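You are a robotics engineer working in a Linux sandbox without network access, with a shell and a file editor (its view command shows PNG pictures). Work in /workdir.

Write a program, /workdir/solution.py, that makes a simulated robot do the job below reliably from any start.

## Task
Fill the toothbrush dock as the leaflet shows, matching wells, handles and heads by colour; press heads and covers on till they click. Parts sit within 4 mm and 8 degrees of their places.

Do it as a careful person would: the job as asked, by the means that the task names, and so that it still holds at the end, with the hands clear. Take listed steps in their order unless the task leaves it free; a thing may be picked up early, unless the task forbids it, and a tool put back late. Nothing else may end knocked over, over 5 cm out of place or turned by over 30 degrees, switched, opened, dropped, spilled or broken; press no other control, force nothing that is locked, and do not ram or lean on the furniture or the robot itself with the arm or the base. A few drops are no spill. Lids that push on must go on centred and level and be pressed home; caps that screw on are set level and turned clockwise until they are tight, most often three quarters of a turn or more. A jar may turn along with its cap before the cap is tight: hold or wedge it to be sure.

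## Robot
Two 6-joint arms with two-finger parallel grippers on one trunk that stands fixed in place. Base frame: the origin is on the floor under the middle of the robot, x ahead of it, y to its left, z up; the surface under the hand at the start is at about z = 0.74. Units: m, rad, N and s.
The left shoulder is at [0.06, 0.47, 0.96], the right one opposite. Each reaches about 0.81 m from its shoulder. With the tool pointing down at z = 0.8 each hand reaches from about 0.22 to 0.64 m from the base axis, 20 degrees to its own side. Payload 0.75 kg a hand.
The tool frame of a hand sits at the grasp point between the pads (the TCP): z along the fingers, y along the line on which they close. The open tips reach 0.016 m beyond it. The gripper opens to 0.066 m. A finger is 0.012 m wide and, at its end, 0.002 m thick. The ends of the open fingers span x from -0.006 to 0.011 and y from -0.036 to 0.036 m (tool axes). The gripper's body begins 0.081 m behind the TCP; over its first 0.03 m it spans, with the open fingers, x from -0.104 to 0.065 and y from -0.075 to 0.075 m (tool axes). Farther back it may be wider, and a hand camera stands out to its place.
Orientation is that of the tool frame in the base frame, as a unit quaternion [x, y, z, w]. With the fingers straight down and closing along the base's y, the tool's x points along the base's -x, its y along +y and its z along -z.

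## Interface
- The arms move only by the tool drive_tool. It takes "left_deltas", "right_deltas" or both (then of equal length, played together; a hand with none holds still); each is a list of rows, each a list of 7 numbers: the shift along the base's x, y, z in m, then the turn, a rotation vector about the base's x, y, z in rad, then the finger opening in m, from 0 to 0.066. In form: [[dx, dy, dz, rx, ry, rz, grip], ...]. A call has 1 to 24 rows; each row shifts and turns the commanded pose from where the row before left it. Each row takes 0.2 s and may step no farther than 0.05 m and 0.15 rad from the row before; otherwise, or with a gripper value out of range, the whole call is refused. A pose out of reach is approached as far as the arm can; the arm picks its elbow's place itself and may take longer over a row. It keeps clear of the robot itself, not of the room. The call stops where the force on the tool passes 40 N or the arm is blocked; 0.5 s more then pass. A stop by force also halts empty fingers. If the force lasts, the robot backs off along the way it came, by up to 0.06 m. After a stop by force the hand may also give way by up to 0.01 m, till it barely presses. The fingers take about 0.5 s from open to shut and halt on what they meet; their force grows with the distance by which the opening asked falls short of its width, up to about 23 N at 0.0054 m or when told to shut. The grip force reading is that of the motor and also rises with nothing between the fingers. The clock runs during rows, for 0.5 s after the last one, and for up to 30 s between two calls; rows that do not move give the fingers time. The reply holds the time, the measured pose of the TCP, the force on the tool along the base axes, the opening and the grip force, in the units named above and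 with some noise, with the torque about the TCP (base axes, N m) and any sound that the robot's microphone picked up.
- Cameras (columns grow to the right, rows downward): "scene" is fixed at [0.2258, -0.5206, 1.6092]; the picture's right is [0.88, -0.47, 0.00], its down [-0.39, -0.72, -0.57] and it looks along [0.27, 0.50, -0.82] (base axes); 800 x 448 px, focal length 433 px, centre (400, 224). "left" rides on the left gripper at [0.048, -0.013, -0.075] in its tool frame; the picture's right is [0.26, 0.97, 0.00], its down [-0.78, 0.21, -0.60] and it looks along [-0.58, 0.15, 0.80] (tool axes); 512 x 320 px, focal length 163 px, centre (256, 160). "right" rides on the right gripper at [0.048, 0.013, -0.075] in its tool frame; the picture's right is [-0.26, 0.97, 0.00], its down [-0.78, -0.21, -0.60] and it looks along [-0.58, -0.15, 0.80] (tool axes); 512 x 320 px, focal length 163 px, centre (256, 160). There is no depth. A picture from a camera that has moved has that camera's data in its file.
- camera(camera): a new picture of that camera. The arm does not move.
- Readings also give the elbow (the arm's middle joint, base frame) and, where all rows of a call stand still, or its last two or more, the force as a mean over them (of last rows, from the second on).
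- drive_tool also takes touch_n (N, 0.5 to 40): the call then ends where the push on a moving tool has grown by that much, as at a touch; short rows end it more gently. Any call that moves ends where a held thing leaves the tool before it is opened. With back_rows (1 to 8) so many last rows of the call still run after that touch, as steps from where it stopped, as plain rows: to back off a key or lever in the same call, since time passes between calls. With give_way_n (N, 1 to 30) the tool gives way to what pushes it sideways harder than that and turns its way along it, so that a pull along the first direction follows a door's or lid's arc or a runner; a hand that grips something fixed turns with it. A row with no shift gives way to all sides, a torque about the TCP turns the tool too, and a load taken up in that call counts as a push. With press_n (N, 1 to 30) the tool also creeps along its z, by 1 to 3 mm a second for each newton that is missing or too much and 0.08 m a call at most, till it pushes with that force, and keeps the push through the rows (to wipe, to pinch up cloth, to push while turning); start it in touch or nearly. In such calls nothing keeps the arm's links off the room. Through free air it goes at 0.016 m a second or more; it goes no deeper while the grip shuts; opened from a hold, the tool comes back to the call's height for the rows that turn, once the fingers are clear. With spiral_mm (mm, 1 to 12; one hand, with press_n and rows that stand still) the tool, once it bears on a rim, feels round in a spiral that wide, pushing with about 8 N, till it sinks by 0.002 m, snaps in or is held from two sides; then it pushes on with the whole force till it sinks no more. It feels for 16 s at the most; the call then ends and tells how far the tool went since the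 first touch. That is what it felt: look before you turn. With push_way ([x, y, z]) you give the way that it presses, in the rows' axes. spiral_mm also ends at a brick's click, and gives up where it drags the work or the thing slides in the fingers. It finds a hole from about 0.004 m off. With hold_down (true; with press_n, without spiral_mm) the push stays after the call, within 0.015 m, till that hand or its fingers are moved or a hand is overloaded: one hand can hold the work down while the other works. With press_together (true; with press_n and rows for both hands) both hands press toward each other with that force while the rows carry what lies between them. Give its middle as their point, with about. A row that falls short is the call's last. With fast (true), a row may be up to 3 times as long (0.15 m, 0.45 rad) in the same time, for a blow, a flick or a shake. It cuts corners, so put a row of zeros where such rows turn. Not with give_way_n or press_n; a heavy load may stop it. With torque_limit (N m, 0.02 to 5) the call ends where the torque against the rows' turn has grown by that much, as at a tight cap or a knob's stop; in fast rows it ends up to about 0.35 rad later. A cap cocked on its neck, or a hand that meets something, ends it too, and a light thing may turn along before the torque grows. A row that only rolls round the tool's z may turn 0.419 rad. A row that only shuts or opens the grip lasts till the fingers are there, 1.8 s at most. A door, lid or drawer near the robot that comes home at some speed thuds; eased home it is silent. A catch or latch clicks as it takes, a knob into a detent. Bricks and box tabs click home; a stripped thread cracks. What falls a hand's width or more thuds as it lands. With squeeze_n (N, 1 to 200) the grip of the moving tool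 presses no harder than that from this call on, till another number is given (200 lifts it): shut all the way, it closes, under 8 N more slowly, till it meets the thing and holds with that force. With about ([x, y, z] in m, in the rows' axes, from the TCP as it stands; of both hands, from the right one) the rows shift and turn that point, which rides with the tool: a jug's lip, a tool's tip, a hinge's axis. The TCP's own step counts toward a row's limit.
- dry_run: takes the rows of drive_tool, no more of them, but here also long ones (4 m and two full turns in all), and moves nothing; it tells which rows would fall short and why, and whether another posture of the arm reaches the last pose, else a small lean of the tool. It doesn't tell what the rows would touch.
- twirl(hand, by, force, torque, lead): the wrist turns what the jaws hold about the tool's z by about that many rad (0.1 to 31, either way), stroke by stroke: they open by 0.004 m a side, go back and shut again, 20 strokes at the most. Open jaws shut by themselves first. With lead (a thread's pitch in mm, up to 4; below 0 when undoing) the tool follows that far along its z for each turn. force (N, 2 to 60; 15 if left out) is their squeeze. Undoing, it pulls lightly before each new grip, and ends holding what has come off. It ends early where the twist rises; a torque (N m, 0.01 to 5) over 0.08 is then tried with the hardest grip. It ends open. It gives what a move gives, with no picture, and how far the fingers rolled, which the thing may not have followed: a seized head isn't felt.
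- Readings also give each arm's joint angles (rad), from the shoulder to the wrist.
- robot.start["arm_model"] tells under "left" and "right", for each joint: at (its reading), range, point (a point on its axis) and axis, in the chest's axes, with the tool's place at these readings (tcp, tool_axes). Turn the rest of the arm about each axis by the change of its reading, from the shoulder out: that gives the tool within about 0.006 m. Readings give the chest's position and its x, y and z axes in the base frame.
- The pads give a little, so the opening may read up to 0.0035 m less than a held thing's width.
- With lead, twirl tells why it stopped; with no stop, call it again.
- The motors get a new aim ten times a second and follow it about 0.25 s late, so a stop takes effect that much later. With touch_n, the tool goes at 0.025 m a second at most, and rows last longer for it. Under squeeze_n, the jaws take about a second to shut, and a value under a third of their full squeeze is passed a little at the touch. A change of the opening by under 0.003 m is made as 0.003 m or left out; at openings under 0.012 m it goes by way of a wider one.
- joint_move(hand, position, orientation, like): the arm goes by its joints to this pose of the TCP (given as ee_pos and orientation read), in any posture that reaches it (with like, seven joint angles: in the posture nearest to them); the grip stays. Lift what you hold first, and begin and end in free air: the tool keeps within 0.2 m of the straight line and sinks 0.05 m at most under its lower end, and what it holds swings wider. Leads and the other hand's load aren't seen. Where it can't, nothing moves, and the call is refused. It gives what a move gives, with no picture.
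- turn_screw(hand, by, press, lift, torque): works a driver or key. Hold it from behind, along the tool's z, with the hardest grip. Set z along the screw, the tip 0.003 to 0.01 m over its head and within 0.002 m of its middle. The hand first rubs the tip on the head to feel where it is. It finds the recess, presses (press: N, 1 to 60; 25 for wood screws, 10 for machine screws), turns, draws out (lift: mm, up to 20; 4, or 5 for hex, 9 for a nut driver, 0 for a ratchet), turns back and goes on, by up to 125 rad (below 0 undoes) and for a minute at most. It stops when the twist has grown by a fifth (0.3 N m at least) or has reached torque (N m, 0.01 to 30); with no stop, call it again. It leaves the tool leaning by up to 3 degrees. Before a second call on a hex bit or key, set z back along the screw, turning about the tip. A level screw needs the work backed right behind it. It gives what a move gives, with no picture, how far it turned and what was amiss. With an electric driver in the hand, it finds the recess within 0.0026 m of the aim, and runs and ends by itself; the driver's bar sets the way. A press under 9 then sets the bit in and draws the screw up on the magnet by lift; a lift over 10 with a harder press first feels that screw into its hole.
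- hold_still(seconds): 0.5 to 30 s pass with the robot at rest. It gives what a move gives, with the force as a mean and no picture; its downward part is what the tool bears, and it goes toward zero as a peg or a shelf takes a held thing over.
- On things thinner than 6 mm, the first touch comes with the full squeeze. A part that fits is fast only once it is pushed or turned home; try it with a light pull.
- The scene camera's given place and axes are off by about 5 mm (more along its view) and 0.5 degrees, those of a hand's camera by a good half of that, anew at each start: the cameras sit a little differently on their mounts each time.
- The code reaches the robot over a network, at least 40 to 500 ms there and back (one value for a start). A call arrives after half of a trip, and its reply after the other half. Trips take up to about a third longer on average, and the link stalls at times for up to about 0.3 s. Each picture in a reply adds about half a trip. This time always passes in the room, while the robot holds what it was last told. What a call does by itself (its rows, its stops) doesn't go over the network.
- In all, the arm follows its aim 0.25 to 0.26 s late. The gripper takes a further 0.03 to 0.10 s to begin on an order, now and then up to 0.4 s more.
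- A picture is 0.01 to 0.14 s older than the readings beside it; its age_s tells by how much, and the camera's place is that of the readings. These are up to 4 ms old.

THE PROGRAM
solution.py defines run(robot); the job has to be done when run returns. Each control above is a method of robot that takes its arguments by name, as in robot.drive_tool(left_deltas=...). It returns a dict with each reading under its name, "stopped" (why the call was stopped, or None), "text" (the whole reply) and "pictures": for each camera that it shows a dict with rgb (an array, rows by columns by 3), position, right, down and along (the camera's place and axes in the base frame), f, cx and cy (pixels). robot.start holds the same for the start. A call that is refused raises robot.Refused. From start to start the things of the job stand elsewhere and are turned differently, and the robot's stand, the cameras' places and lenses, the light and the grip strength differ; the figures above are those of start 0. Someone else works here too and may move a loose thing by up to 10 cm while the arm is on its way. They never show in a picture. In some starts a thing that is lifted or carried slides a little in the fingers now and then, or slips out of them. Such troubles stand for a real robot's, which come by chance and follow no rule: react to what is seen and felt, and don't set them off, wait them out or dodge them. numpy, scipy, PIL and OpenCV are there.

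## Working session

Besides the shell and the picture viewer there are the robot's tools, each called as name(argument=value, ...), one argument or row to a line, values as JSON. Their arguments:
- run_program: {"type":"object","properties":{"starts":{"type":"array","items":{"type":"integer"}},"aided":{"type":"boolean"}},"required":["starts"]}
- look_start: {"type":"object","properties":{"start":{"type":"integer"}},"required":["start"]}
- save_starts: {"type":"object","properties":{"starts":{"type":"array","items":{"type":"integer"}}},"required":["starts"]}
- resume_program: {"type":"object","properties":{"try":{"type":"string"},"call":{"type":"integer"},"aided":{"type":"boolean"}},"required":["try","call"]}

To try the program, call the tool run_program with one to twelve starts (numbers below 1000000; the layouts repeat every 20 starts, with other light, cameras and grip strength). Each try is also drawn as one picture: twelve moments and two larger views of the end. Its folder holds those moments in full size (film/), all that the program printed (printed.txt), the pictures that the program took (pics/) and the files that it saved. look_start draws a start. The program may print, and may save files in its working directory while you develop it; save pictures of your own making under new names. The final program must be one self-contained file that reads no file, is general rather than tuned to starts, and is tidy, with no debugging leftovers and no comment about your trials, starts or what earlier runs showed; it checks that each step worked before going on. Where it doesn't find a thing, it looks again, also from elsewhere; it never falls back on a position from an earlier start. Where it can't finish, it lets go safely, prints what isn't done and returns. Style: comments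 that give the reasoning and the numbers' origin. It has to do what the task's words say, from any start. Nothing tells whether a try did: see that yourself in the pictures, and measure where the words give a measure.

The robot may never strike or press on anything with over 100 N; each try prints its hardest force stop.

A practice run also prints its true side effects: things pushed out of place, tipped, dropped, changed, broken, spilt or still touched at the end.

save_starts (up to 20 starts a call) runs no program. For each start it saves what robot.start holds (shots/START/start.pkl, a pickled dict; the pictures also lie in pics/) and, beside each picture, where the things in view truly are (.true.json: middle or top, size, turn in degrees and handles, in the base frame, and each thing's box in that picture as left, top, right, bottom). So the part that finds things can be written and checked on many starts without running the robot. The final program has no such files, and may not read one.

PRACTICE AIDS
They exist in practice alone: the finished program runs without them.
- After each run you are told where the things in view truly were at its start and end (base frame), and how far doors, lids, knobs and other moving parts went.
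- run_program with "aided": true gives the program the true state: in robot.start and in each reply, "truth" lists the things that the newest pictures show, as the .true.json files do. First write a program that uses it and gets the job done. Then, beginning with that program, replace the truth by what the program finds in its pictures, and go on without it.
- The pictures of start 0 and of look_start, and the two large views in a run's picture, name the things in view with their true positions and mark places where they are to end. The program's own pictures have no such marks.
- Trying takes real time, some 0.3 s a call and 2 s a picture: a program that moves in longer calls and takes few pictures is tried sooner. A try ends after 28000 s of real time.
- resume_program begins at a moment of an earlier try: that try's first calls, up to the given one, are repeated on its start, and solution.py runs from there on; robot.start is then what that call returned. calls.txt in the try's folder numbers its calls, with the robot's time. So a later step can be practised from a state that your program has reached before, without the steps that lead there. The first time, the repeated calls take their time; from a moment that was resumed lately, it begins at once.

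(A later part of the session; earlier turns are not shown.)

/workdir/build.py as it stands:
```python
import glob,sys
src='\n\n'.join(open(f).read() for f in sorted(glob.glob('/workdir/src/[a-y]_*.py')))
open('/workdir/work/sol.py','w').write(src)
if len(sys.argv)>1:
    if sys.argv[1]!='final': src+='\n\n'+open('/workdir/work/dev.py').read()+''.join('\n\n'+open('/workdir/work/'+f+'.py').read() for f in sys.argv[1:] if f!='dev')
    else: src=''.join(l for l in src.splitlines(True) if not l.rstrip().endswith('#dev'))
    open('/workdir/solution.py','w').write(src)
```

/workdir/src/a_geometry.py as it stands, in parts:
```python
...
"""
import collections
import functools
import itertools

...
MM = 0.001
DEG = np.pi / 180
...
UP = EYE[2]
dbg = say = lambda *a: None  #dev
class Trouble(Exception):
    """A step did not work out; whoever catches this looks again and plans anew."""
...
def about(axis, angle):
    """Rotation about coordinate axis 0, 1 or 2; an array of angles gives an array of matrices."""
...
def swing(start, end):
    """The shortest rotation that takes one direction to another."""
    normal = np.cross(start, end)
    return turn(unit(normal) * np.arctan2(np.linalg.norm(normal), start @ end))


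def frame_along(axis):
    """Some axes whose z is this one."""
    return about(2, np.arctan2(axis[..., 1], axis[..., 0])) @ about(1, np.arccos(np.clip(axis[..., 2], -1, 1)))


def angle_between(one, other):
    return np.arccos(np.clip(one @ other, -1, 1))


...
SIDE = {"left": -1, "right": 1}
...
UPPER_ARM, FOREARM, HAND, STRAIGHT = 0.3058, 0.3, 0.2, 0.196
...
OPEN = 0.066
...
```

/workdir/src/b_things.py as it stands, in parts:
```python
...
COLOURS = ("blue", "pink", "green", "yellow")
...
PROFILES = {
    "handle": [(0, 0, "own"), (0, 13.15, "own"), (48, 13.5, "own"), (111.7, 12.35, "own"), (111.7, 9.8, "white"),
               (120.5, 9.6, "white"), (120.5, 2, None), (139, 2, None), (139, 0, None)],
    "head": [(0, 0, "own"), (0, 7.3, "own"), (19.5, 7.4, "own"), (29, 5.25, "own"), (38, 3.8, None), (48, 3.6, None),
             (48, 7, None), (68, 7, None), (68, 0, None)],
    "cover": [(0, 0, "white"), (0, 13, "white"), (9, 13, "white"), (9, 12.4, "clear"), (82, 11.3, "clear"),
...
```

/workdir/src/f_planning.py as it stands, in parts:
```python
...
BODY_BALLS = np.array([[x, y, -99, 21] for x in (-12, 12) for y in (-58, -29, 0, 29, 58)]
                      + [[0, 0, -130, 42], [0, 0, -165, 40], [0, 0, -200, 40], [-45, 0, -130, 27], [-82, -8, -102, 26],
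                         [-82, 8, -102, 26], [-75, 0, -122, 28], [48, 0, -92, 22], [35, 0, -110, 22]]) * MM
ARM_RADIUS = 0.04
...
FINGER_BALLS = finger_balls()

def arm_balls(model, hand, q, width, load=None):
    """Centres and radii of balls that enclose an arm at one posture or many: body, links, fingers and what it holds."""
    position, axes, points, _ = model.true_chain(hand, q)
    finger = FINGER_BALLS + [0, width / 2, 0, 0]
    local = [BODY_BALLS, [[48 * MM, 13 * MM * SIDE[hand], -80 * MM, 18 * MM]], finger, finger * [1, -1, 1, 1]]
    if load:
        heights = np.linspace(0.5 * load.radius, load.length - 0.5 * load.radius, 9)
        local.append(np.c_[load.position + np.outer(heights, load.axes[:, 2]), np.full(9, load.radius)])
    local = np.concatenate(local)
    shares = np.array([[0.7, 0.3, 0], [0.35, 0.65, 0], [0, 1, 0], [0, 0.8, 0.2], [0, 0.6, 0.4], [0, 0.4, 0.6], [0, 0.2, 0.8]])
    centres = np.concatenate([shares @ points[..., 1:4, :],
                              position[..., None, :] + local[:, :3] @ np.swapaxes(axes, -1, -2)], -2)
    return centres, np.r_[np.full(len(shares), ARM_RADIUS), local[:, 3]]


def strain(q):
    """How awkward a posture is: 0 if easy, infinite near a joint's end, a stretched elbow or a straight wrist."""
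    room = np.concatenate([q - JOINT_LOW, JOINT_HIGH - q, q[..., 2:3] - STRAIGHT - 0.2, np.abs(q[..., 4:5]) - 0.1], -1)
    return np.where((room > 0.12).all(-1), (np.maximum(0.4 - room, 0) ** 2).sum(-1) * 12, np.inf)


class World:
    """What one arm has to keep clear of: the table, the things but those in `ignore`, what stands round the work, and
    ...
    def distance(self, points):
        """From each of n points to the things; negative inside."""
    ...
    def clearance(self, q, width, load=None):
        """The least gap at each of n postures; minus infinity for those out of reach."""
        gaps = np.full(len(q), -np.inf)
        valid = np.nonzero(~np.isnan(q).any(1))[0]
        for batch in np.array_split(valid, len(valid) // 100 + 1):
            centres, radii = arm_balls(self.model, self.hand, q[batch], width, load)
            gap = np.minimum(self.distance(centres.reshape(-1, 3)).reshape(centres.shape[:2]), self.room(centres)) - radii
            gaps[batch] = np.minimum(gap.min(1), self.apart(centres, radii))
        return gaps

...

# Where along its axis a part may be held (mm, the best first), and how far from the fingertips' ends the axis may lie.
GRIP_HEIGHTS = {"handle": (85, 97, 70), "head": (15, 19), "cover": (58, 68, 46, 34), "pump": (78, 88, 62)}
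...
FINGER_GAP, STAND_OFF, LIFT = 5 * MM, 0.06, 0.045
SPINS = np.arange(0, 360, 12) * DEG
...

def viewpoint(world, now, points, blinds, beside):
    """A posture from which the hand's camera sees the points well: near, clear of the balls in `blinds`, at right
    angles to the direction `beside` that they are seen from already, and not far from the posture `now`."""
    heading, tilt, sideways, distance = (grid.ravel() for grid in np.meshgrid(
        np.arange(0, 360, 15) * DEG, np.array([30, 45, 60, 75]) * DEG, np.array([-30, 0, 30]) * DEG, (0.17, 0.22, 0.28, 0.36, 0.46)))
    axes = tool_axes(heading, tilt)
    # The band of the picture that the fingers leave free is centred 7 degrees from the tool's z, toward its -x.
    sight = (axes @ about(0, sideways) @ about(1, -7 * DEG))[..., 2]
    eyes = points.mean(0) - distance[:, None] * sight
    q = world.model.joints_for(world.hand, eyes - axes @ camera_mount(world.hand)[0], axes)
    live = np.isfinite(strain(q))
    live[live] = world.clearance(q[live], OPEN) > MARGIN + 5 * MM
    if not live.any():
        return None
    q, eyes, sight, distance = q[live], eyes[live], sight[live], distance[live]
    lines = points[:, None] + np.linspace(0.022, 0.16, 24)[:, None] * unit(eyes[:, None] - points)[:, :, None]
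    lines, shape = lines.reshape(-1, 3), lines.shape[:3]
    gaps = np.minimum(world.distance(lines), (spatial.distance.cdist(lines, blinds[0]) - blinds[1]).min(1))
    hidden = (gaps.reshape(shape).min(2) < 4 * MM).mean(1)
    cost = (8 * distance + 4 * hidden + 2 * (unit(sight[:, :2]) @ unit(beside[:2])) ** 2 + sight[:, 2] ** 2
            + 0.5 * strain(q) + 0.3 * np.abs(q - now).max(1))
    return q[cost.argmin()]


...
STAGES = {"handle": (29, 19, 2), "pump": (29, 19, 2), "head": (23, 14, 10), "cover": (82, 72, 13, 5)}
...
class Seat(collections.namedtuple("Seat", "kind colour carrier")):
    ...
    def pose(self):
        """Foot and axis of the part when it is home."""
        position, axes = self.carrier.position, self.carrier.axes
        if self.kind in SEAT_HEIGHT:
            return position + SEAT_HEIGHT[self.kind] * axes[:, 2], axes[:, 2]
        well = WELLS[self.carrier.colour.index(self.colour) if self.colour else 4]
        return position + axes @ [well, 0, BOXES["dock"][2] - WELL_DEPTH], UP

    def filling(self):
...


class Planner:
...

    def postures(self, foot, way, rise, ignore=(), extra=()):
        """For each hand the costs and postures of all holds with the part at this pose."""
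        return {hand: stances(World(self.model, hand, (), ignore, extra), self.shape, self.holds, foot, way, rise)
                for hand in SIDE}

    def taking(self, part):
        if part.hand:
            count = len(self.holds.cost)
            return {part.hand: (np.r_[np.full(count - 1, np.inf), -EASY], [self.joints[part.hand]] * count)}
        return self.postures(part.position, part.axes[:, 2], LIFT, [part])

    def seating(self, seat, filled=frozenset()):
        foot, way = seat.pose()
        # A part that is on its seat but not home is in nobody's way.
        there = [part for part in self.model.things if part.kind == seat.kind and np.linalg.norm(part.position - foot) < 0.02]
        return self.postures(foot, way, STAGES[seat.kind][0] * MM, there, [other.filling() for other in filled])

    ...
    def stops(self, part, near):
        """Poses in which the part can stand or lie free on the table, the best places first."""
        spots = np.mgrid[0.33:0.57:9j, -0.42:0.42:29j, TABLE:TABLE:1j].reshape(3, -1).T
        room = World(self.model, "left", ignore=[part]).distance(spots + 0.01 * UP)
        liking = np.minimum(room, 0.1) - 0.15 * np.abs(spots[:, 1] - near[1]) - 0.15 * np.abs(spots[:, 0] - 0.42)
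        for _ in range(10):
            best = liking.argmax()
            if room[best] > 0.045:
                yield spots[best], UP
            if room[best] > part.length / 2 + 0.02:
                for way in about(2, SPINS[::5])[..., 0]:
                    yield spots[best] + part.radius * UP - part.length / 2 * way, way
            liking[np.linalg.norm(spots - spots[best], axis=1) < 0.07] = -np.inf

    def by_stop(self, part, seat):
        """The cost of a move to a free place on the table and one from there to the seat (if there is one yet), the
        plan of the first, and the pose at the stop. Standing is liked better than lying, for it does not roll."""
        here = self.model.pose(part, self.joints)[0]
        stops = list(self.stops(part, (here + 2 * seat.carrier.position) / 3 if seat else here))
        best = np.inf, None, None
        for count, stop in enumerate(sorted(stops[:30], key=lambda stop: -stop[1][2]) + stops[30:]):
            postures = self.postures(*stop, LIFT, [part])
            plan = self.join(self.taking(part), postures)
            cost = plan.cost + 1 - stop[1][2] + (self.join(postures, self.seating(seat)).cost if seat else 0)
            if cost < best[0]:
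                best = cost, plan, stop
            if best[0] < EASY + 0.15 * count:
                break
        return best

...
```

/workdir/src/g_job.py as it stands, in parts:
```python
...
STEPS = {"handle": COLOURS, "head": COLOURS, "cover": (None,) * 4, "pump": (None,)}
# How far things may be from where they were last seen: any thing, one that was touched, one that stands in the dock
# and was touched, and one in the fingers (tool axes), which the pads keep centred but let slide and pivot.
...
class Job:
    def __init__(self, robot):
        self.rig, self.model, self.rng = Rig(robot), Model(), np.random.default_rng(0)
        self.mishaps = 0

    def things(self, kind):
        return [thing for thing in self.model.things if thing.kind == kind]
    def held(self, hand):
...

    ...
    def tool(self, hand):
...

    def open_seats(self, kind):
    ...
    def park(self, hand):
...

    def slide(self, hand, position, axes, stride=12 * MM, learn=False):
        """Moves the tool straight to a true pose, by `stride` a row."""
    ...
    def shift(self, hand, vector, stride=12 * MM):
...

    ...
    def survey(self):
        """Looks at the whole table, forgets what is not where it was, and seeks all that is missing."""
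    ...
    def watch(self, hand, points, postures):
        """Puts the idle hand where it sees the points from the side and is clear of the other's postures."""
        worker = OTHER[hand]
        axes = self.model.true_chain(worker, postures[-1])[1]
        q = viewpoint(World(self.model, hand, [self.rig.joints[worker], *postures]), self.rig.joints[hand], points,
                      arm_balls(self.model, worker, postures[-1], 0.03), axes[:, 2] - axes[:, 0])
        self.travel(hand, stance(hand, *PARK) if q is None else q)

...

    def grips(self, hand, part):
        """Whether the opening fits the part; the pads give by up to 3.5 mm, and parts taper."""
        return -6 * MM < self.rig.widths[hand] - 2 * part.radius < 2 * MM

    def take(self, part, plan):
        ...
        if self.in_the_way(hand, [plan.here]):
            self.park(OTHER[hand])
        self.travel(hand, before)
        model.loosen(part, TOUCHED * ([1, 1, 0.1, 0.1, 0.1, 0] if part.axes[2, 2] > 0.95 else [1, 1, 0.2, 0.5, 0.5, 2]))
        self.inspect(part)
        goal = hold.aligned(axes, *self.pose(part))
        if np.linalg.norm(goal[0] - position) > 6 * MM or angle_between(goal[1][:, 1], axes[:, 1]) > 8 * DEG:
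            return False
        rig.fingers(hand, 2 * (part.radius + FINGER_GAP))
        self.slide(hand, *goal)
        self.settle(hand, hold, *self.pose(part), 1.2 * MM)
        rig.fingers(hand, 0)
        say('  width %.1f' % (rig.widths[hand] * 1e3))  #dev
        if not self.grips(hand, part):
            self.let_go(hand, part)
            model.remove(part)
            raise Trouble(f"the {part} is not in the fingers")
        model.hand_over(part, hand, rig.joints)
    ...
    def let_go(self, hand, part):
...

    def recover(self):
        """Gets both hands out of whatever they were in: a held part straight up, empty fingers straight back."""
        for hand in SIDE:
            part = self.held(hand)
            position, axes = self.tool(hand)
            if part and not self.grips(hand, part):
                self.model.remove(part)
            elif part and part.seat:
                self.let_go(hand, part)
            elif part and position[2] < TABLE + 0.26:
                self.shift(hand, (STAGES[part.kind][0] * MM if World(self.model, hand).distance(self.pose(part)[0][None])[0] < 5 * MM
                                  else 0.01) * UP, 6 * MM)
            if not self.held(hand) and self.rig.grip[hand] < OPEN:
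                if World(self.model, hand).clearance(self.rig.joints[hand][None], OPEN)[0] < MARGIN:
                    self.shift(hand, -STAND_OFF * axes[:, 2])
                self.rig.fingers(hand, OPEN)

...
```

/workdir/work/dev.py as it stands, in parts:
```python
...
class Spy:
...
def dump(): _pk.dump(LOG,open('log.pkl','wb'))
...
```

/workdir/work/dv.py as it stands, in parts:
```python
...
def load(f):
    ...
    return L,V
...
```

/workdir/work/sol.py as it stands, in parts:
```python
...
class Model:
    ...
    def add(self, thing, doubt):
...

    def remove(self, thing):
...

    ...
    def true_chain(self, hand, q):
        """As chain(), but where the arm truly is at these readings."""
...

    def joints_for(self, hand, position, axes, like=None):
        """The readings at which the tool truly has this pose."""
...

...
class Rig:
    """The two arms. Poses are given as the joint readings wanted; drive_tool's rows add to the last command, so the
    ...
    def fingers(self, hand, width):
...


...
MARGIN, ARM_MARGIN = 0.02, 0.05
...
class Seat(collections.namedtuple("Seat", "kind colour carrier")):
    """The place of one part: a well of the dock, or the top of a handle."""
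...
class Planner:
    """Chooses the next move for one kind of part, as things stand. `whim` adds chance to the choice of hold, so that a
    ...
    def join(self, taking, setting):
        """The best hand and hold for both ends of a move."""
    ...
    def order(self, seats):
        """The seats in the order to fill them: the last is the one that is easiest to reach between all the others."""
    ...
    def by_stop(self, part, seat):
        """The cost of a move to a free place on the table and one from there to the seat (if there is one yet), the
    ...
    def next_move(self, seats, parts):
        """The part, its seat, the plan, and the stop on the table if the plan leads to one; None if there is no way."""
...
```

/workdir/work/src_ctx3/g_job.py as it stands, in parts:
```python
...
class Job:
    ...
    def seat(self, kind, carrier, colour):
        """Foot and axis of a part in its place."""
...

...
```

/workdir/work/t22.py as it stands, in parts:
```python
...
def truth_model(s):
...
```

```bash
cd /workdir && python3 - <<'E'
p='src/f_planning.py'; s=open(p).read()
old=s[s.index('def arm_balls'):s.index('def strain')]
new='''def arm_balls(model, hand, q, width, load=None):
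    """Centres and radii of balls that enclose an arm at n postures and openings: links, fingers, body and load."""
    position, axes, points, _ = model.true_chain(hand, q)
    local = [FINGER_BALLS, FINGER_BALLS * [1, -1, 1, 1], BODY_BALLS, [[48 * MM, 13 * MM * SIDE[hand], -80 * MM, 18 * MM]]]
    if load:
        heights = np.linspace(0.5 * load.radius, load.length - 0.5 * load.radius, 9)
        local.append(np.c_[load.position + np.outer(heights, load.axes[:, 2]), np.full(9, load.radius)])
    local = np.concatenate(local)
    centres = position[:, None] + local[:, :3] @ np.swapaxes(axes, 1, 2)
    sides = np.repeat([0.5, -0.5], len(FINGER_BALLS))
    centres[:, :len(sides)] += sides[:, None] * (np.reshape(width, (-1, 1)) * axes[:, :, 1])[:, None]
    shares = np.array([[0.7, 0.3, 0], [0.35, 0.65, 0], [0, 1, 0], [0, 0.8, 0.2], [0, 0.6, 0.4], [0, 0.4, 0.6], [0, 0.2, 0.8]])
    return np.concatenate([shares @ points[:, 1:4], centres], 1), np.r_[np.full(len(shares), ARM_RADIUS), local[:, 3]]


'''
s=s.replace(old,new)
s=s.replace('''        gaps = np.full(len(q), -np.inf)
        valid''','''        gaps, width = np.full(len(q), -np.inf), np.broadcast_to(width, len(q))
        valid''')
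s=s.replace('q[batch], width, load)','q[batch], width[batch], load)')
old=s[s.index('# Where along its axis a part'):s.index('def viewpoint')]
new='''# Where along its axis a part may be held (mm, the best first), and where in the tool frame its axis may lie.
GRIP_HEIGHTS = {"handle": (85, 97, 70), "head": (15, 19), "cover": (58, 68, 46, 75, 34), "pump": (78, 88, 62, 115)}
GRIP_POINTS = np.array([[2.5, 0, 3], [3.5, 0, 8.5], [4, 0, 11.5]]) * MM
# The fingers come in with this gap on each side and leave with that one, over this way; a part is lifted this high.
TAKING_GAP, LEAVING_GAP, STAND_OFF, LIFT = 5 * MM, 2.5 * MM, 0.06, 0.045


class Hold:
    """Ways to hold a part: its foot and its axis in the tool frame, and how much each is disliked. The part's lower
    end points to the tool's +x side, where the camera sees it, or along the fingers."""

    def __init__(self, feet, ways, cost=0):
        self.feet, self.ways, self.cost = np.atleast_2d(feet), np.atleast_2d(ways), cost

    @classmethod
    def all_for(cls, kind):
        rows = [(point - height * MM * way, way, 0.1 * rank ** 2 + 0.15 * depth ** 3 + 0.5 * (slant * DEG - 0.7) ** 2)
                for rank, height in enumerate(GRIP_HEIGHTS[kind]) for depth, point in enumerate(GRIP_POINTS)
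                for slant in range(20, 125, 10) for way in [-about(1, slant * DEG)[:, 2]]]
        return cls(*(np.array(column) for column in zip(*rows)))

    @classmethod
    def of(cls, part):
        return cls(part.position, part.axes[:, 2])

    def one(self, index):
        return Hold(self.feet[index], self.ways[index])

    def heights(self):
        """Where on the part the pads are."""
        return ((GRIP_POINTS[1] - self.feet) * self.ways).sum(1)

    def widths(self, part):
        return 2 * np.interp(self.heights() - 4 * MM, part.solid.z, part.solid.r.clip(0.6 * part.radius))

    def tool_poses(self, foot, way, spins):
        """The tool poses, for each hold and each spin about the part's axis, at which the part has this pose."""
        axes = frame_along(way) @ about(2, spins) @ np.swapaxes(frame_along(self.ways), 1, 2)[:, None]
        return foot - (axes @ self.feet[:, None, :, None])[..., 0], axes

    def aligned(self, axes, foot, way):
        """The tool pose nearest to these axes at which the part has this pose."""
        axes = swing(axes @ self.ways[0], way) @ axes
        return foot - axes @ self.feet[0], axes


def stances(world, part, holds, foot, way, rise, gap, spins):
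    """For each hold the best posture with the part at this pose, and its cost. The same motions serve to take a part
    and to set it down: along the fingers with them open by `gap`, and up by `rise` with them shut."""
    positions, axes = holds.tool_poses(foot, way, np.arange(spins) * 2 * np.pi / spins)
    shape, positions, axes = positions.shape[:2], positions.reshape(-1, 3), axes.reshape(-1, 3, 3)
    widths = np.repeat(holds.widths(part), spins) + 2 * gap
    q = world.model.joints_for(world.hand, positions, axes)
    awkward, tight = strain(q), np.full(len(q), np.inf)
    for back, up in ((0, 0), (0, 1), (1, 0), (0.25, 0), (0.55, 0), (0, 0.4)):
        live = np.isfinite(awkward) & (tight > -4 * MM)
        there = world.model.joints_for(world.hand, positions[live] - back * STAND_OFF * axes[live, :, 2] + up * rise * UP,
                                       axes[live], q[live])
        awkward[live] = np.maximum(awkward[live], strain(there) + 10 * (np.abs(there - q[live]).max(1) > 0.9))
        tight[live] = np.minimum(tight[live], world.clearance(there, OPEN if back == 1 else widths[live]))
    cost = awkward + (np.maximum(8 * MM - tight, 0) / (4 * MM)) ** 2 + 0.1 * q[:, 3] ** 2 + 0.03 * q[:, 5] ** 2
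    cost = np.where(np.isfinite(awkward) & (tight > -4 * MM), cost, np.inf).reshape(shape)
    # Held far from its middle, a part that is not upright would swing down between the pads.
    cost += ((np.abs(holds.heights() - part.length / 2) > 0.04) * 20 * (1 - way[2]))[:, None]
    best = np.arange(shape[0]), cost.argmin(1)
    return cost[best], q.reshape(*shape, 6)[best]


'''
s=s.replace(old,new)
s=s.replace('''    def postures(self, foot, way, rise, ignore=(), extra=()):
        """For each hand the costs and postures of all holds with the part at this pose."""
        return {hand: stances(World(self.model, hand, (), ignore, extra), self.shape, self.holds, foot, way, rise)
                for hand in SIDE}''','''    def postures(self, foot, way, ignore, extra=(), rise=LIFT, gap=TAKING_GAP, spins=30):
        """For each hand the costs and postures of all holds with the part at this pose."""
        return {hand: stances(World(self.model, hand, (), ignore, extra), self.shape, self.holds, foot, way, rise, gap, spins)
                for hand in SIDE}''')
s=s.replace('self.postures(part.position, part.axes[:, 2], LIFT, [part])','self.postures(part.position, part.axes[:, 2], [part])')
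s=s.replace('self.postures(foot, way, STAGES[seat.kind][0] * MM, there, [other.filling() for other in filled])','self.postures(foot, way, there, [other.filling() for other in filled], STAGES[seat.kind][0] * MM, LEAVING_GAP,\n                             30 if filled else 90)')
s=s.replace('self.postures(*stop, LIFT, [part])','self.postures(*stop, [part])')
s=s.replace('about(2, SPINS[::5])[..., 0]','about(2, np.arange(0, 360, 60) * DEG)[..., 0]')
s=s.replace('''    gaps = np.minimum(world.distance(lines), (spatial.distance.cdist(lines, blinds[0]) - blinds[1]).min(1))''','''    gaps = np.minimum(world.distance(lines), (spatial.distance.cdist(lines, blinds[0][0]) - blinds[1]).min(1))''')
open(p,'w').write(s)
p='src/g_job.py'; s=open(p).read()
s=s.replace('arm_balls(self.model, worker, postures[-1], 0.03)','arm_balls(self.model, worker, postures[-1][None], 0.03)')
s=s.replace('''    def grips(self, hand, part):
        """Whether the opening fits the part; the pads give by up to 3.5 mm, and parts taper."""
        return -6 * MM < self.rig.widths[hand] - 2 * part.radius < 2 * MM
''','''    def grips(self, hand, part):
        """Whether the opening fits the part, whose thinnest stretch worth holding has half its full width."""
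        return part.radius - MM < self.rig.widths[hand] < 2 * part.radius + 2 * MM
''')
s=s.replace("rig.fingers(hand, 2 * (part.radius + FINGER_GAP))\n        self.slide(hand, *goal)","rig.fingers(hand, hold.widths(part)[0] + 2 * TAKING_GAP)\n        self.slide(hand, *goal)")
s=s.replace('''        rig.fingers(hand, 2 * (part.radius + FINGER_GAP))
        if part.hand:''','''        # The opening reads about 1.5 mm less than the width of what is held.
        rig.fingers(hand, rig.widths[hand] + 1.5 * MM + 2 * LEAVING_GAP if part.hand else 2 * (part.radius + TAKING_GAP))
        if part.hand:''')
open(p,'w').write(s)
E
python3 build.py && cd work && (OMP_NUM_THREADS=1 timeout 560 python3 t22.py 3 5 0 > a.txt 2>&1 & OMP_NUM_THREADS=1 timeout 560 python3 t22.py 10 13 16 > b.txt 2>&1; wait; cat a.txt b.txt)
```

```text
3, hayL 0.2/40, hagL 0.0/30, hapL 0.0/30, habL 0.1/20, heyR 1.3/60, [R 0.7 up], hegL 0.3/20, [R 0.6 up], hepL 0.3/20, [R 1.2 up], hebL 0.3/20, coyR 1.9/90, cogL 3.9/60, [R 1.0 up], copL 0.1/30, [R 11.6 lie], cobL 1.1/90, pubL 1.1/60, 105s
5, habL 3.5/80, hapL 0.6/80, hagL 0.1/30, hayL 0.1/20, [R 0.4 up], hebL 1.5/60, [R 0.3 up], hepL 0.8/40, hegR 0.9/60, heyR 0.5/50, copR 1.5/90, cogR 1.8/60, coyR 3.2/70, TROUBLE cover(missing 0), pubL 0.1/20, 132s
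0, [L 0.5 up], hayL 0.6/80, hagL 0.1/30, hapL 0.1/20, habL 0.1/20, heyR 0.4/50, hegR 0.5/40, hepR 0.4/50, hebR 8.4/50, coyR 1.3/90, cogR 1.4/80, copR 1.4/60, cobR 1.4/80, pubR 1.0/60, 65s
10, [R 1.6 up], hayL 1.9/60, hagL 0.8/50, hapL 0.4/40, habL 0.1/40, heyR 0.4/30, hegR 0.4/20, hepR 0.3/20, hebR 0.3/20, coyR 0.3/40, cogR 0.2/30, copR 1.7/80, [R 2.5 lie], cobR 1.0/90, [L 0.6 up], pubR 4.1/70, 73s
13, hayL 0.4/40, hagL 0.0/30, hapL 0.0/30, habL 0.1/20, [R 0.4 up], heyL 0.5/40, hegR 1.6/60, hepR 0.8/60, hebR 0.6/60, cogR 2.1/90, copR 1.3/90, cobR 2.2/60, [R 2.6 lie], coyL 2.6/80, TROUBLE pump(missing 0), 105s
16, [R 3.3 lie], hayL 0.2/30, hagL 0.1/30, hapL 0.1/30, habL 0.1/30, hebR 0.4/20, heyR 2.8/60, hegR 0.8/60, hepR 7.2/60, [R 2.4 up], coyL 0.2/40, cogR 3.4/80, copR 5.2/110, [R 4.7 lie], cobR 1.0/90, pubL 0.4/70, 103s
```

```bash
cd /workdir/work && cat > t31.py <<'E'
from t22 import *
np.set_printoptions(precision=2,suppress=True,linewidth=200)
def fill(m,upto,skip=()):
    dock=[t for t in m.things if t.kind=='dock'][0]
    for t in list(m.things):
        if t.kind in PROFILES: m.remove(t)
    H={}
    for c in COLOURS:
        H[c]=m.add(Seat('handle',c,dock).filling(),np.zeros(6))
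        m.add(Seat('head',c,H[c]).filling(),np.zeros(6))
        if upto=='pump': m.add(Seat('cover',None,H[c]).filling(),np.zeros(6))
    return dock,H
def diag(s,kind,colour):
    m=truth_model(s); dock,H=fill(m,kind)
    seat=Seat(kind,None,dock if kind=='pump' else H[colour]); part=seat.filling(); holds=Hold.all_for(kind); foot,way=seat.pose()
    print(s,kind,foot)
    for hand in SIDE:
        w=World(m,hand); n=180
        P,A=holds.tool_poses(foot,way,np.arange(n)*2*np.pi/n); P=P.reshape(-1,3); A=A.reshape(-1,3,3); W=np.repeat(holds.widths(part),n)+5*MM
        q=m.joints_for(hand,P,A); ok=~np.isnan(q).any(1); rows=[]; T=[];B=[];S=[]
        idx=np.nonzero(ok)[0]
        if not len(idx): continue
        for back,up in ((0,0),(0,1),(1,0),(.25,0),(.55,0),(0,.4)):
            th=m.joints_for(hand,P[idx]-back*STAND_OFF*A[idx,:,2]+up*STAGES[kind][0]*MM*UP,A[idx],q[idx])
            T.append(w.clearance(th,OPEN if back==1 else W[idx])); B.append(th[:,2]-STRAIGHT); S.append(np.abs(th[:,4]))
        T=np.array(T);B=np.min(B,0);S=np.min(S,0)
        for bmin in (.32,.2,.1):
            sc=np.where((B>bmin)&(S>.2),T.min(0),-1)
            for i in np.argsort(-sc)[:2]:
                h=idx[i]//n
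                print(hand,bmin,'h %.0f depth %d slant %.0f'%(holds.heights()[h]*1e3,(h//11)%3,angle_between(-holds.ways[h],UP)/DEG),'T',T[:,i]*1e3,'q',q[idx[i]])
diag(5,'cover','blue'); diag(13,'pump',None)
E
python3 t31.py
```

```text
5 cover [0.68 0.04 0.86]
left 0.32 h 76 depth 2 slant 90 T [-0.71 49.16 15.17  6.   14.1  17.39] q [ 0.41  1.19  0.62 -1.33 -0.81  1.23]
left 0.32 h 68 depth 2 slant 90 T [-0.81 45.68 15.17  5.9  14.01 11.25] q [ 0.41  1.21  0.62 -1.32 -0.81  1.22]
left 0.2 h 77 depth 2 slant 60 T [ 5.18 72.48 21.98  9.59 13.37 25.31] q [ 0.58  0.96  0.73  0.26  0.42 -0.29]
left 0.2 h 77 depth 2 slant 60 T [ 1.78 71.67 22.44  7.05 13.44 24.87] q [ 0.59  0.95  0.74  0.16  0.41 -0.18]
left 0.1 h 77 depth 2 slant 60 T [ 5.65 73.43 21.66  9.43 13.34 25.31] q [ 0.57  0.96  0.72  0.34  0.44 -0.39]
left 0.1 h 77 depth 2 slant 60 T [ 5.28 73.76 21.47  9.36 13.37 25.31] q [ 0.56  0.97  0.71  0.42  0.46 -0.49]
right 0.32 h 34 depth 2 slant 90 T [ 7.08 28.54 24.57 11.11 21.9   7.08] q [ 0.65  1.29  0.57 -0.38 -0.31  0.36]
right 0.32 h 34 depth 2 slant 90 T [ 7.08 30.24 28.41 11.11 24.86  7.08] q [ 0.63  1.31  0.53 -0.68 -0.34  0.65]
right 0.2 h 34 depth 1 slant 90 T [ 7.26 28.09 23.79  9.46 22.08  7.26] q [ 0.64  1.33  0.5  -0.58 -0.3   0.56]
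right 0.2 h 34 depth 1 slant 90 T [ 7.26 28.87 25.71  9.46 22.54  7.26] q [ 0.63  1.34  0.46 -0.74 -0.31  0.71]
right 0.1 h 34 depth 1 slant 90 T [ 7.26 28.09 23.79  9.46 22.08  7.26] q [ 0.64  1.33  0.5  -0.58 -0.3   0.56]
right 0.1 h 34 depth 1 slant 90 T [ 7.26 30.61 29.54  9.46 22.54  7.26] q [ 0.61  1.4   0.35 -1.06 -0.35  1.03]
13 pump [0.69 0.06 0.75]
left 0.32 h 116 depth 2 slant 80 T [-2.32 -2.32  3.93  4.15  7.32 -2.32] q [ 0.37  1.29  0.53 -1.56 -0.8   1.38]
left 0.32 h 116 depth 2 slant 90 T [-3.47 -2.47  1.91  2.75  4.97 -3.42] q [ 0.37  1.33  0.6  -1.23 -0.84  1.09]
left 0.2 h 116 depth 2 slant 80 T [-0.2  -0.19  3.93  6.21  7.32 -0.19] q [ 0.36  1.36  0.41  1.51  0.84 -1.67]
left 0.2 h 116 depth 2 slant 90 T [-1.88 -0.88 -0.84  4.47 -1.76 -1.85] q [ 0.37  1.37  0.5  -1.3  -0.86  1.17]
left 0.1 h 116 depth 2 slant 80 T [-0.2  -0.19  3.93  6.21  7.32 -0.19] q [ 0.36  1.36  0.41  1.51  0.84 -1.67]
left 0.1 h 116 depth 2 slant 90 T [-1.88 -0.88 -0.84  4.47 -1.76 -1.85] q [ 0.37  1.37  0.5  -1.3  -0.86  1.17]
```

```bash
cd /workdir/work && python3 - <<'E'
s=open('t31.py').read()
s=s.replace("T=[];B=[];S=[]","T=[];B=[];S=[];Q=[]").replace("S.append(np.abs(th[:,4]))","S.append(np.abs(th[:,4])); Q.append(th[:,1])")
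s=s.replace("for bmin in (.32,.2,.1):\n            sc=np.where((B>bmin)&(S>.2),T.min(0),-1)","for bmin,qm in ((.3,1.1),(.3,1.18),(.2,1.18)):\n            sc=np.where((B>bmin)&(S>.2)&(np.max(Q,0)<qm),T.min(0),-1)").replace("[:2]:","[:1]:").replace("print(hand,bmin,","print(hand,bmin,qm,")
s=s.replace("def diag(s,kind,colour):","def diag(s,kind,colour,dz=0):").replace("    print(s,kind,foot)","    foot=foot+dz*UP; print(s,kind,foot)")
s=s.replace("diag(13,'pump',None)","diag(13,'pump',None); diag(13,'pump',None,.014); diag(10,'pump',None)")
open('t31.py','w').write(s)
E
python3 t31.py; python3 -c "
import pickle
d=pickle.load(open('/workdir/shots/13/start.pkl','rb')); print([j['range'] for j in d['arm_model']['left']['joints']] if 'joints' in d['arm_model']['left'] else d['arm_model']['left'].keys())"
```

```text
5 cover [0.68 0.04 0.86]
left 0.3 1.1 h 76 depth 2 slant 70 T [-1.94 57.94 12.51  2.01  5.85 18.12] q [ 0.55  0.92  0.92  1.17  0.22 -1.24]
left 0.3 1.18 h 76 depth 2 slant 70 T [-1.94 57.94 12.51  2.01  5.85 18.12] q [ 0.55  0.92  0.92  1.17  0.22 -1.24]
left 0.2 1.18 h 77 depth 2 slant 60 T [ 5.18 72.48 21.98  9.59 13.37 25.31] q [ 0.58  0.96  0.73  0.26  0.42 -0.29]
right 0.3 1.1 h 56 depth 0 slant 80 T [-6.57  -inf  4.51 -0.84  7.69  -inf] q [ 0.73  1.33  0.28 -0.89  0.21  0.91]
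right 0.3 1.18 h 56 depth 0 slant 80 T [-6.57  -inf  4.51 -0.84  7.69  -inf] q [ 0.73  1.33  0.28 -0.89  0.21  0.91]
right 0.2 1.18 h 56 depth 0 slant 80 T [-6.57  -inf  4.51 -0.84  7.69  -inf] q [ 0.73  1.33  0.28 -0.89  0.21  0.91]
13 pump [0.69 0.06 0.75]
left 0.3 1.1 h 116 depth 2 slant 70 T [-17.24 -17.24  -6.03  -9.96  -2.28 -17.24] q [ 0.44  1.09  0.82  1.47  0.51 -1.66]
left 0.3 1.18 h 116 depth 2 slant 80 T [-10.89 -10.89   0.68  -4.23   4.13 -10.89] q [ 0.41  1.16  0.8  -1.33 -0.65  1.14]
left 0.2 1.18 h 116 depth 2 slant 80 T [-10.89 -10.89   0.68  -4.23   4.13 -10.89] q [ 0.41  1.16  0.8  -1.33 -0.65  1.14]
13 pump [0.69 0.06 0.77]
left 0.3 1.1 h 116 depth 2 slant 80 T [-15.21 -15.21  -3.6   -8.45   0.21 -15.21] q [ 0.43  1.09  0.9  -1.22 -0.58  1.06]
left 0.3 1.18 h 116 depth 2 slant 80 T [-8.74 -8.74  2.84 -2.13  6.38 -8.74] q [ 0.4   1.16  0.77 -1.41 -0.68  1.22]
left 0.2 1.18 h 116 depth 2 slant 80 T [-8.74 -8.74  2.84 -2.13  6.38 -8.74] q [ 0.4   1.16  0.77 -1.41 -0.68  1.22]
10 pump [ 0.65 -0.06  0.75]
left 0.3 1.1 h 76 depth 0 slant 80 T [-6.31 -5.31  9.02  0.28  8.59 -6.31] q [ 0.68  1.47  0.31 -1.41 -0.19  1.37]
left 0.3 1.18 h 76 depth 0 slant 80 T [-6.31 -5.31  9.02  0.28  8.59 -6.31] q [ 0.68  1.47  0.31 -1.41 -0.19  1.37]
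left 0.2 1.18 h 76 depth 0 slant 80 T [-6.31 -5.31  9.02  0.28  8.59 -6.31] q [ 0.68  1.47  0.31 -1.41 -0.19  1.37]
right 0.3 1.1 h 116 depth 2 slant 70 T [ 4.65  4.65 17.47 11.45 19.66  4.65] q [ 0.4   1.09  0.83  1.42  0.81 -1.73]
right 0.3 1.18 h 116 depth 2 slant 70 T [ 8.13  8.13 21.64 14.96 23.22  8.13] q [ 0.38  1.15  0.71  1.35  0.9  -1.67]
right 0.2 1.18 h 116 depth 2 slant 70 T [ 8.13  8.13 21.64 14.96 23.22  8.13] q [ 0.38  1.15  0.71  1.35  0.9  -1.67]
dict_keys(['at', 'range', 'point', 'axis', 'slides', 'tcp', 'tool_axes'])
```

```bash
cd /workdir && python3 - <<'E'
p='src/g_job.py'; s=open(p).read()
old=s[s.index('    def recover(self):'):]
new='''    def withdraw(self, hand):
        """Gets a hand out of whatever it was in at a mishap: a held part straight up, empty fingers straight back."""
        part, world = self.held(hand), World(self.model, hand)
        if part and not self.grips(hand, part):
            self.model.remove(part)
        elif part and part.seat:
            self.let_go(hand, part)
        elif part and world.clearance(self.rig.joints[hand][None], self.rig.widths[hand], part)[0] < 0:
            self.shift(hand, STAGES[part.kind][0] * MM * UP, 6 * MM)
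        if not self.held(hand) and self.rig.grip[hand] < OPEN:
            if world.clearance(self.rig.joints[hand][None], OPEN)[0] < MARGIN:
                self.shift(hand, -STAND_OFF * self.tool(hand)[1][:, 2])
            self.rig.fingers(hand, OPEN)

    # ------------------------------------------------------------ the steps of the leaflet

    def planner(self, kind):
        return Planner(self.model, self.rig.joints, kind, self.rng, self.mishaps)

    def put_away(self, part):
        """Brings a part whose turn it is not to a free place on the table."""
        seats = self.open_seats(part.kind) if part.kind == "pump" else []
        _, plan, stop = self.planner(part.kind).by_stop(part, seats[0] if seats else None)
        if plan:
            self.move(part, None, plan, stop)

    def clear_dock(self):
        """Puts away whatever lies over the wells."""
        dock = self.things("dock")[0]
        for part in list(self.model.things):
            if part.kind in PROFILES and not part.seat and not part.hand and part.axes[2, 2] < 0.95:
                points = (part.position + part.solid.corners @ part.axes.T - dock.position) @ dock.axes
                if (np.abs(points[:, :2]) < dock.solid.half[:2] - 5 * MM).all(1).any():
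                    self.put_away(part)

    def step(self, kind):
        """Fits all parts of one kind. A part takes one move, or two with a stop; the rest is for surprises."""
        for _ in range(4 * len(STEPS[kind]) + 2):
            seats, held = self.open_seats(kind), [part for part in self.model.things if part.hand]
            if not seats:
                return
            if held and held[0].kind != kind:
                self.put_away(held[0])
                continue
            move = self.planner(kind).next_move(seats, held or [part for part in self.things(kind) if not part.seat])
            if not move:
                break
            self.move(*move)
        raise Trouble(f"a {kind} is missing or out of reach")

    def work(self):
        """Takes the steps in their order. After a mishap it looks at the whole table again and goes on from what it
        finds there; a step that has failed PATIENCE times in a row is left undone."""
        steps = list(STEPS)
        for _ in range(len(STEPS) * PATIENCE + 10):
            kind = steps[0]
            try:
                for hand in SIDE:
                    with contextlib.suppress(*self.failures):
                        self.withdraw(hand)
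                self.survey()
                if self.mishaps < 2 and any(map(self.missing, steps)):
                    raise Trouble("not all parts are in sight")
                if not any(map(self.held, SIDE)):
                    self.clear_dock()
                for kind in steps:
                    self.step(kind)
                return
            except self.failures as trouble:
                print(f"looking again, since {trouble}")
                dbg(f"TROUBLE {trouble}")  #dev
                self.mishaps += 1
                if self.mishaps >= PATIENCE:
                    steps.remove(kind)
                    self.mishaps = 0
                if not steps:
                    return

    def finish(self):
        """Puts down what is still held, takes the hands away, and tells what is not done."""
        for hand in SIDE:
            for _ in range(3):
                with contextlib.suppress(*self.failures):
                    self.withdraw(hand)
                    if self.held(hand):
                        self.put_away(self.held(hand))
                    self.park(hand)
                    break
        undone = [f"{count} x {kind}" for kind in STEPS
                  for count in [len(STEPS[kind]) - sum(bool(part.seat) for part in self.things(kind))] if count]
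        print("not done: " + ", ".join(undone) if undone else "the dock is filled")
'''
s=s.replace(old,new)
s=s.replace('''        self.mishaps = 0

    def things''','''        self.mishaps, self.failures = 0, (Trouble, robot.Refused)

    def things''')
s=s.replace('''# How far things may be''','''PATIENCE = 5
# How far things may be''')
open(p,'w').write(s)
p='src/a_geometry.py'; s=open(p).read()
s=s.replace('import collections\n','import collections\nimport contextlib\n')
open(p,'w').write(s)
E
cat > src/h_run.py <<'E'
def run(robot):
    job = Job(robot)
    job.work()
    job.finish()
E
cat > work/p_all.py <<'E'
def run(robot):
    job=Job(Spy(robot))
    try:
        job.work(); job.finish()
    except Exception:
        import traceback; dbg(traceback.format_exc()); print(traceback.format_exc()[-300:])
    dump()
say=dbg
E
python3 build.py p_all
```

```text
(no output)
```

run_program(
  starts=[7,14,1,2],
  aided=true,
)

```text
start 7: the program ran to its end; ended at 1956 s after 1017 calls; force stops 0; side effects: none; picture: runs/014_start7/film.png
truly, at the start (base frame, m): toothbrush dock middle [0.518, 0.088, 0.758], turned 126.0 degrees; blue toothbrush handle middle [0.55, 0.359, 0.817], turned -96.0 degrees; pink toothbrush handle middle [0.557, 0.431, 0.817], turned -96.0 degrees; green toothbrush handle middle [0.543, 0.288, 0.817], turned -96.0 degrees; yellow toothbrush handle middle [0.481, 0.33, 0.817], turned -96.0 degrees; toothpaste pump middle [0.376, 0.435, 0.757], turned -94.0 degrees; blue brush head middle [0.491, -0.194, 0.782], turned -85.0 degrees; brush cover middle [0.57, -0.268, 0.761], turned 61.0 degrees; pink brush head middle [0.499, -0.294, 0.782], turned -85.0 degrees; brush cover middle [0.384, -0.36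, 0.753], turned -135.0 degrees; green brush head middle [0.487, -0.144, 0.782], turned -85.0 degrees; brush cover middle [0.513, -0.363, 0.753], turned -34.0 degrees; yellow brush head middle [0.495, -0.244, 0.782], turned -85.0 degrees; brush cover middle [0.591, -0.4, 0.753], turned 116.0 degrees; brush head board middle [0.525, -0.216, 0.749], turned -85.0 degrees; handle board middle [0.517, 0.363, 0.744], turned -96.0 degrees
truly, at the end (base frame, m): toothbrush dock middle [0.518, 0.088, 0.758], turned 126.0 degrees; blue toothbrush handle middle [0.587, -0.004, 0.821], turned -63.0 degrees; pink toothbrush handle middle [0.554, 0.039, 0.821], turned -106.0 degrees; green toothbrush handle middle [0.521, 0.084, 0.821], turned -130.0 degrees; yellow toothbrush handle middle [0.488, 0.129, 0.821], turned -118.0 degrees; toothpaste pump middle [0.451, 0.178, 0.815], turned 79.0 degrees; blue brush head middle [0.587, -0.004, 0.907], turned -34.0 degrees; brush cover middle [0.57, -0.267, 0.761], turned 62.0 degrees; pink brush head middle [0.554, 0.039, 0.907], turned -90.0 degrees; brush cover middle [0.488, 0.129, 0.906], turned 152.0 degrees; green brush head middle [0.521, 0.084, 0.907], turned -47.0 degrees; brush cover middle [0.554, 0.039, 0.906], turned 112.0 degrees; yellow brush head middle [0.488, 0.129, 0.907], turned -79.0 degrees; brush cover middle [0.419, -0.419, 0.782], turned -106.0 degrees; handle board middle [0.517, 0.363, 0.744], turned -96.0 degrees
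looking again, since the green handle is not where it was
looking again, since the green handle is not where it was
looking again, since the green handle is not where it was
looking again, since the blue handle is not where it was
looking again, since the cover does not go in
looking again, since the blue handle is not where it was
looking again, since the pump is not where it was
looking again, since the pump is not where it was
looking again, since the pump does not go in
not done: 2 x cover

start 14: the program ran to its end; ended at 985 s after 621 calls; force stops 0; side effects: none; picture: runs/014_start14/film.png
truly, at the start (base frame, m): toothbrush dock middle [0.494, 0.015, 0.758], turned -35.0 degrees; blue toothbrush handle middle [0.565, 0.321, 0.817], turned -94.0 degrees; pink toothbrush handle middle [0.571, 0.392, 0.817], turned -94.0 degrees; green toothbrush handle middle [0.56, 0.249, 0.817], turned -94.0 degrees; yellow toothbrush handle middle [0.497, 0.29, 0.817], turned -94.0 degrees; toothpaste pump middle [0.51, 0.413, 0.811], turned 113.0 degrees; blue brush head middle [0.491, -0.219, 0.782], turned -99.0 degrees; brush cover middle [0.562, -0.18, 0.79], turned -99.0 degrees; pink brush head middle [0.475, -0.318, 0.782], turned -99.0 degrees; brush cover middle [0.554, -0.23, 0.79], turned -99.0 degrees; green brush head middle [0.499, -0.17, 0.782], turned -99.0 degrees; brush cover middle [0.346, -0.164, 0.753], turned 153.0 degrees; yellow brush head middle [0.483, -0.269, 0.782], turned -99.0 degrees; brush cover middle [0.393, -0.08, 0.753], turned 124.0 degrees; brush head board middle [0.519, -0.249, 0.749], turned -99.0 degrees
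truly, at the end (base frame, m): toothbrush dock middle [0.494, 0.015, 0.758], turned -35.0 degrees; blue toothbrush handle middle [0.4, 0.081, 0.821], turned -131.0 degrees; pink toothbrush handle middle [0.443, 0.05, 0.821], turned -144.0 degrees; green toothbrush handle middle [0.489, 0.018, 0.821], turned -133.0 degrees; yellow toothbrush handle middle [0.534, -0.013, 0.821], turned 158.0 degrees; toothpaste pump middle [0.585, -0.048, 0.815], turned 39.0 degrees; blue brush head middle [0.4, 0.081, 0.907], turned -28.0 degrees; brush cover middle [0.4, 0.081, 0.906], turned -10.0 degrees; pink brush head middle [0.443, 0.05, 0.907], turned -98.0 degrees; brush cover middle [0.443, 0.05, 0.906], turned 8.0 degrees; green brush head middle [0.489, 0.018, 0.907], turned -28.0 degrees; brush cover middle [0.489, 0.018, 0.906], turned 42.0 degrees; yellow brush head middle [0.534, -0.013, 0.907], turned -103.0 degrees; brush cover middle [0.534, -0.013, 0.906], turned 152.0 degrees; handle board middle [0.532, 0.323, 0.744], turned -94.0 degrees
looking again, since it found no way there; nothing moved
the dock is filled

start 1: the program ran to its end; ended at 1047 s after 636 calls; force stops 0; side effects: none; picture: runs/014_start1/film.png
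truly, at the start (base frame, m): toothbrush dock middle [0.514, 0.008, 0.758], turned 37.0 degrees; blue toothbrush handle middle [0.551, 0.297, 0.817], turned -86.0 degrees; pink toothbrush handle middle [0.546, 0.368, 0.817], turned -86.0 degrees; green toothbrush handle middle [0.556, 0.225, 0.817], turned -86.0 degrees; yellow toothbrush handle middle [0.488, 0.256, 0.817], turned -86.0 degrees; toothpaste pump middle [0.489, 0.349, 0.811], turned -50.0 degrees; blue brush head middle [0.487, -0.241, 0.782], turned -87.0 degrees; brush cover middle [0.411, -0.33, 0.753], turned -154.0 degrees; pink brush head middle [0.492, -0.341, 0.782], turned -87.0 degrees; brush cover middle [0.557, -0.421, 0.753], turned 71.0 degrees; green brush head middle [0.485, -0.191, 0.782], turned -87.0 degrees; brush cover middle [0.446, -0.452, 0.753], turned -121.0 degrees; yellow brush head middle [0.49, -0.291, 0.782], turned -87.0 degrees; brush cover middle [0.341, -0.228, 0.753], turned -156.0 degrees; handle board middle [0.518, 0.294, 0.744], turned -86.0 degrees; brush head board middle [0.52, -0.265, 0.749], turned -87.0 degrees
truly, at the end (base frame, m): toothbrush dock middle [0.514, 0.008, 0.758], turned 37.0 degrees; blue toothbrush handle middle [0.421, -0.061, 0.821], turned -140.0 degrees; pink toothbrush handle middle [0.466, -0.027, 0.821], turned -64.0 degrees; green toothbrush handle middle [0.511, 0.006, 0.821], turned -50.0 degrees; yellow toothbrush handle middle [0.555, 0.039, 0.821], turned -113.0 degrees; toothpaste pump middle [0.603, 0.076, 0.815], turned -94.0 degrees; blue brush head middle [0.421, -0.061, 0.907], turned -91.0 degrees; brush cover middle [0.421, -0.061, 0.906], turned 98.0 degrees; pink brush head middle [0.466, -0.027, 0.907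], turned -87.0 degrees; brush cover middle [0.555, 0.039, 0.906], turned -96.0 degrees; green brush head middle [0.511, 0.006, 0.907], turned -42.0 degrees; brush cover middle [0.466, -0.027, 0.906], turned -87.0 degrees; yellow brush head middle [0.555, 0.039, 0.907], turned -63.0 degrees; brush cover middle [0.511, 0.006, 0.906], turned 117.0 degrees; handle board middle [0.518, 0.294, 0.744], turned -86.0 degrees
looking again, since the yellow handle is not where it was
the dock is filled

start 2: the program ran to its end; ended at 1359 s after 670 calls; force stops 0; side effects: none; picture: runs/014_start2/film.png
truly, at the start (base frame, m): toothbrush dock middle [0.491, 0.146, 0.758], turned -169.0 degrees; blue toothbrush handle middle [0.555, 0.37, 0.817], turned -93.0 degrees; pink toothbrush handle middle [0.559, 0.442, 0.817], turned -93.0 degrees; green toothbrush handle middle [0.552, 0.298, 0.817], turned -93.0 degrees; yellow toothbrush handle middle [0.488, 0.337, 0.817], turned -93.0 degrees; toothpaste pump middle [0.49, 0.428, 0.811], turned -116.0 degrees; blue brush head middle [0.5, -0.182, 0.782], turned -84.0 degrees; brush cover middle [0.43, -0.161, 0.753], turned -145.0 degrees; pink brush head middle [0.511, -0.281, 0.782], turned -84.0 degrees; brush cover middle [0.47, -0.346, 0.753], turned 96.0 degrees; green brush head middle [0.495, -0.132, 0.782], turned -84.0 degrees; brush cover middle [0.531, -0.38, 0.753], turned 49.0 degrees; yellow brush head middle [0.506, -0.232, 0.782], turned -84.0 degrees; brush cover middle [0.428, -0.238, 0.753], turned -167.0 degrees; brush head board middle [0.535, -0.203, 0.749], turned -84.0 degrees; handle board middle [0.522, 0.372, 0.744], turned -93.0 degrees
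truly, at the end (base frame, m): toothbrush dock middle [0.491, 0.147, 0.758], turned -169.0 degrees; blue toothbrush handle middle [0.603, 0.169, 0.821], turned -107.0 degrees; pink toothbrush handle middle [0.551, 0.159, 0.821], turned -165.0 degrees; green toothbrush handle middle [0.497, 0.149, 0.821], turned -127.0 degrees; yellow toothbrush handle middle [0.442, 0.137, 0.821], turned -117.0 degrees; toothpaste pump middle [0.382, 0.125, 0.815], turned -154.0 degrees; blue brush head middle [0.603, 0.169, 0.907], turned -95.0 degrees; brush cover middle [0.603, 0.169, 0.906], turned 102.0 degrees; pink brush head middle [0.551, 0.159, 0.907], turned -88.0 degrees; brush cover middle [0.497, 0.149, 0.906], turned -95.0 degrees; green brush head middle [0.497, 0.149, 0.907], turned 4.0 degrees; brush cover middle [0.551, 0.159, 0.906], turned 148.0 degrees; yellow brush head middle [0.442, 0.137, 0.907], turned -73.0 degrees; brush cover middle [0.442, 0.137, 0.906], turned -25.0 degrees; handle board middle [0.522, 0.372, 0.744], turned -93.0 degrees
looking again, since the left hand does not get to its place
the dock is filled
```

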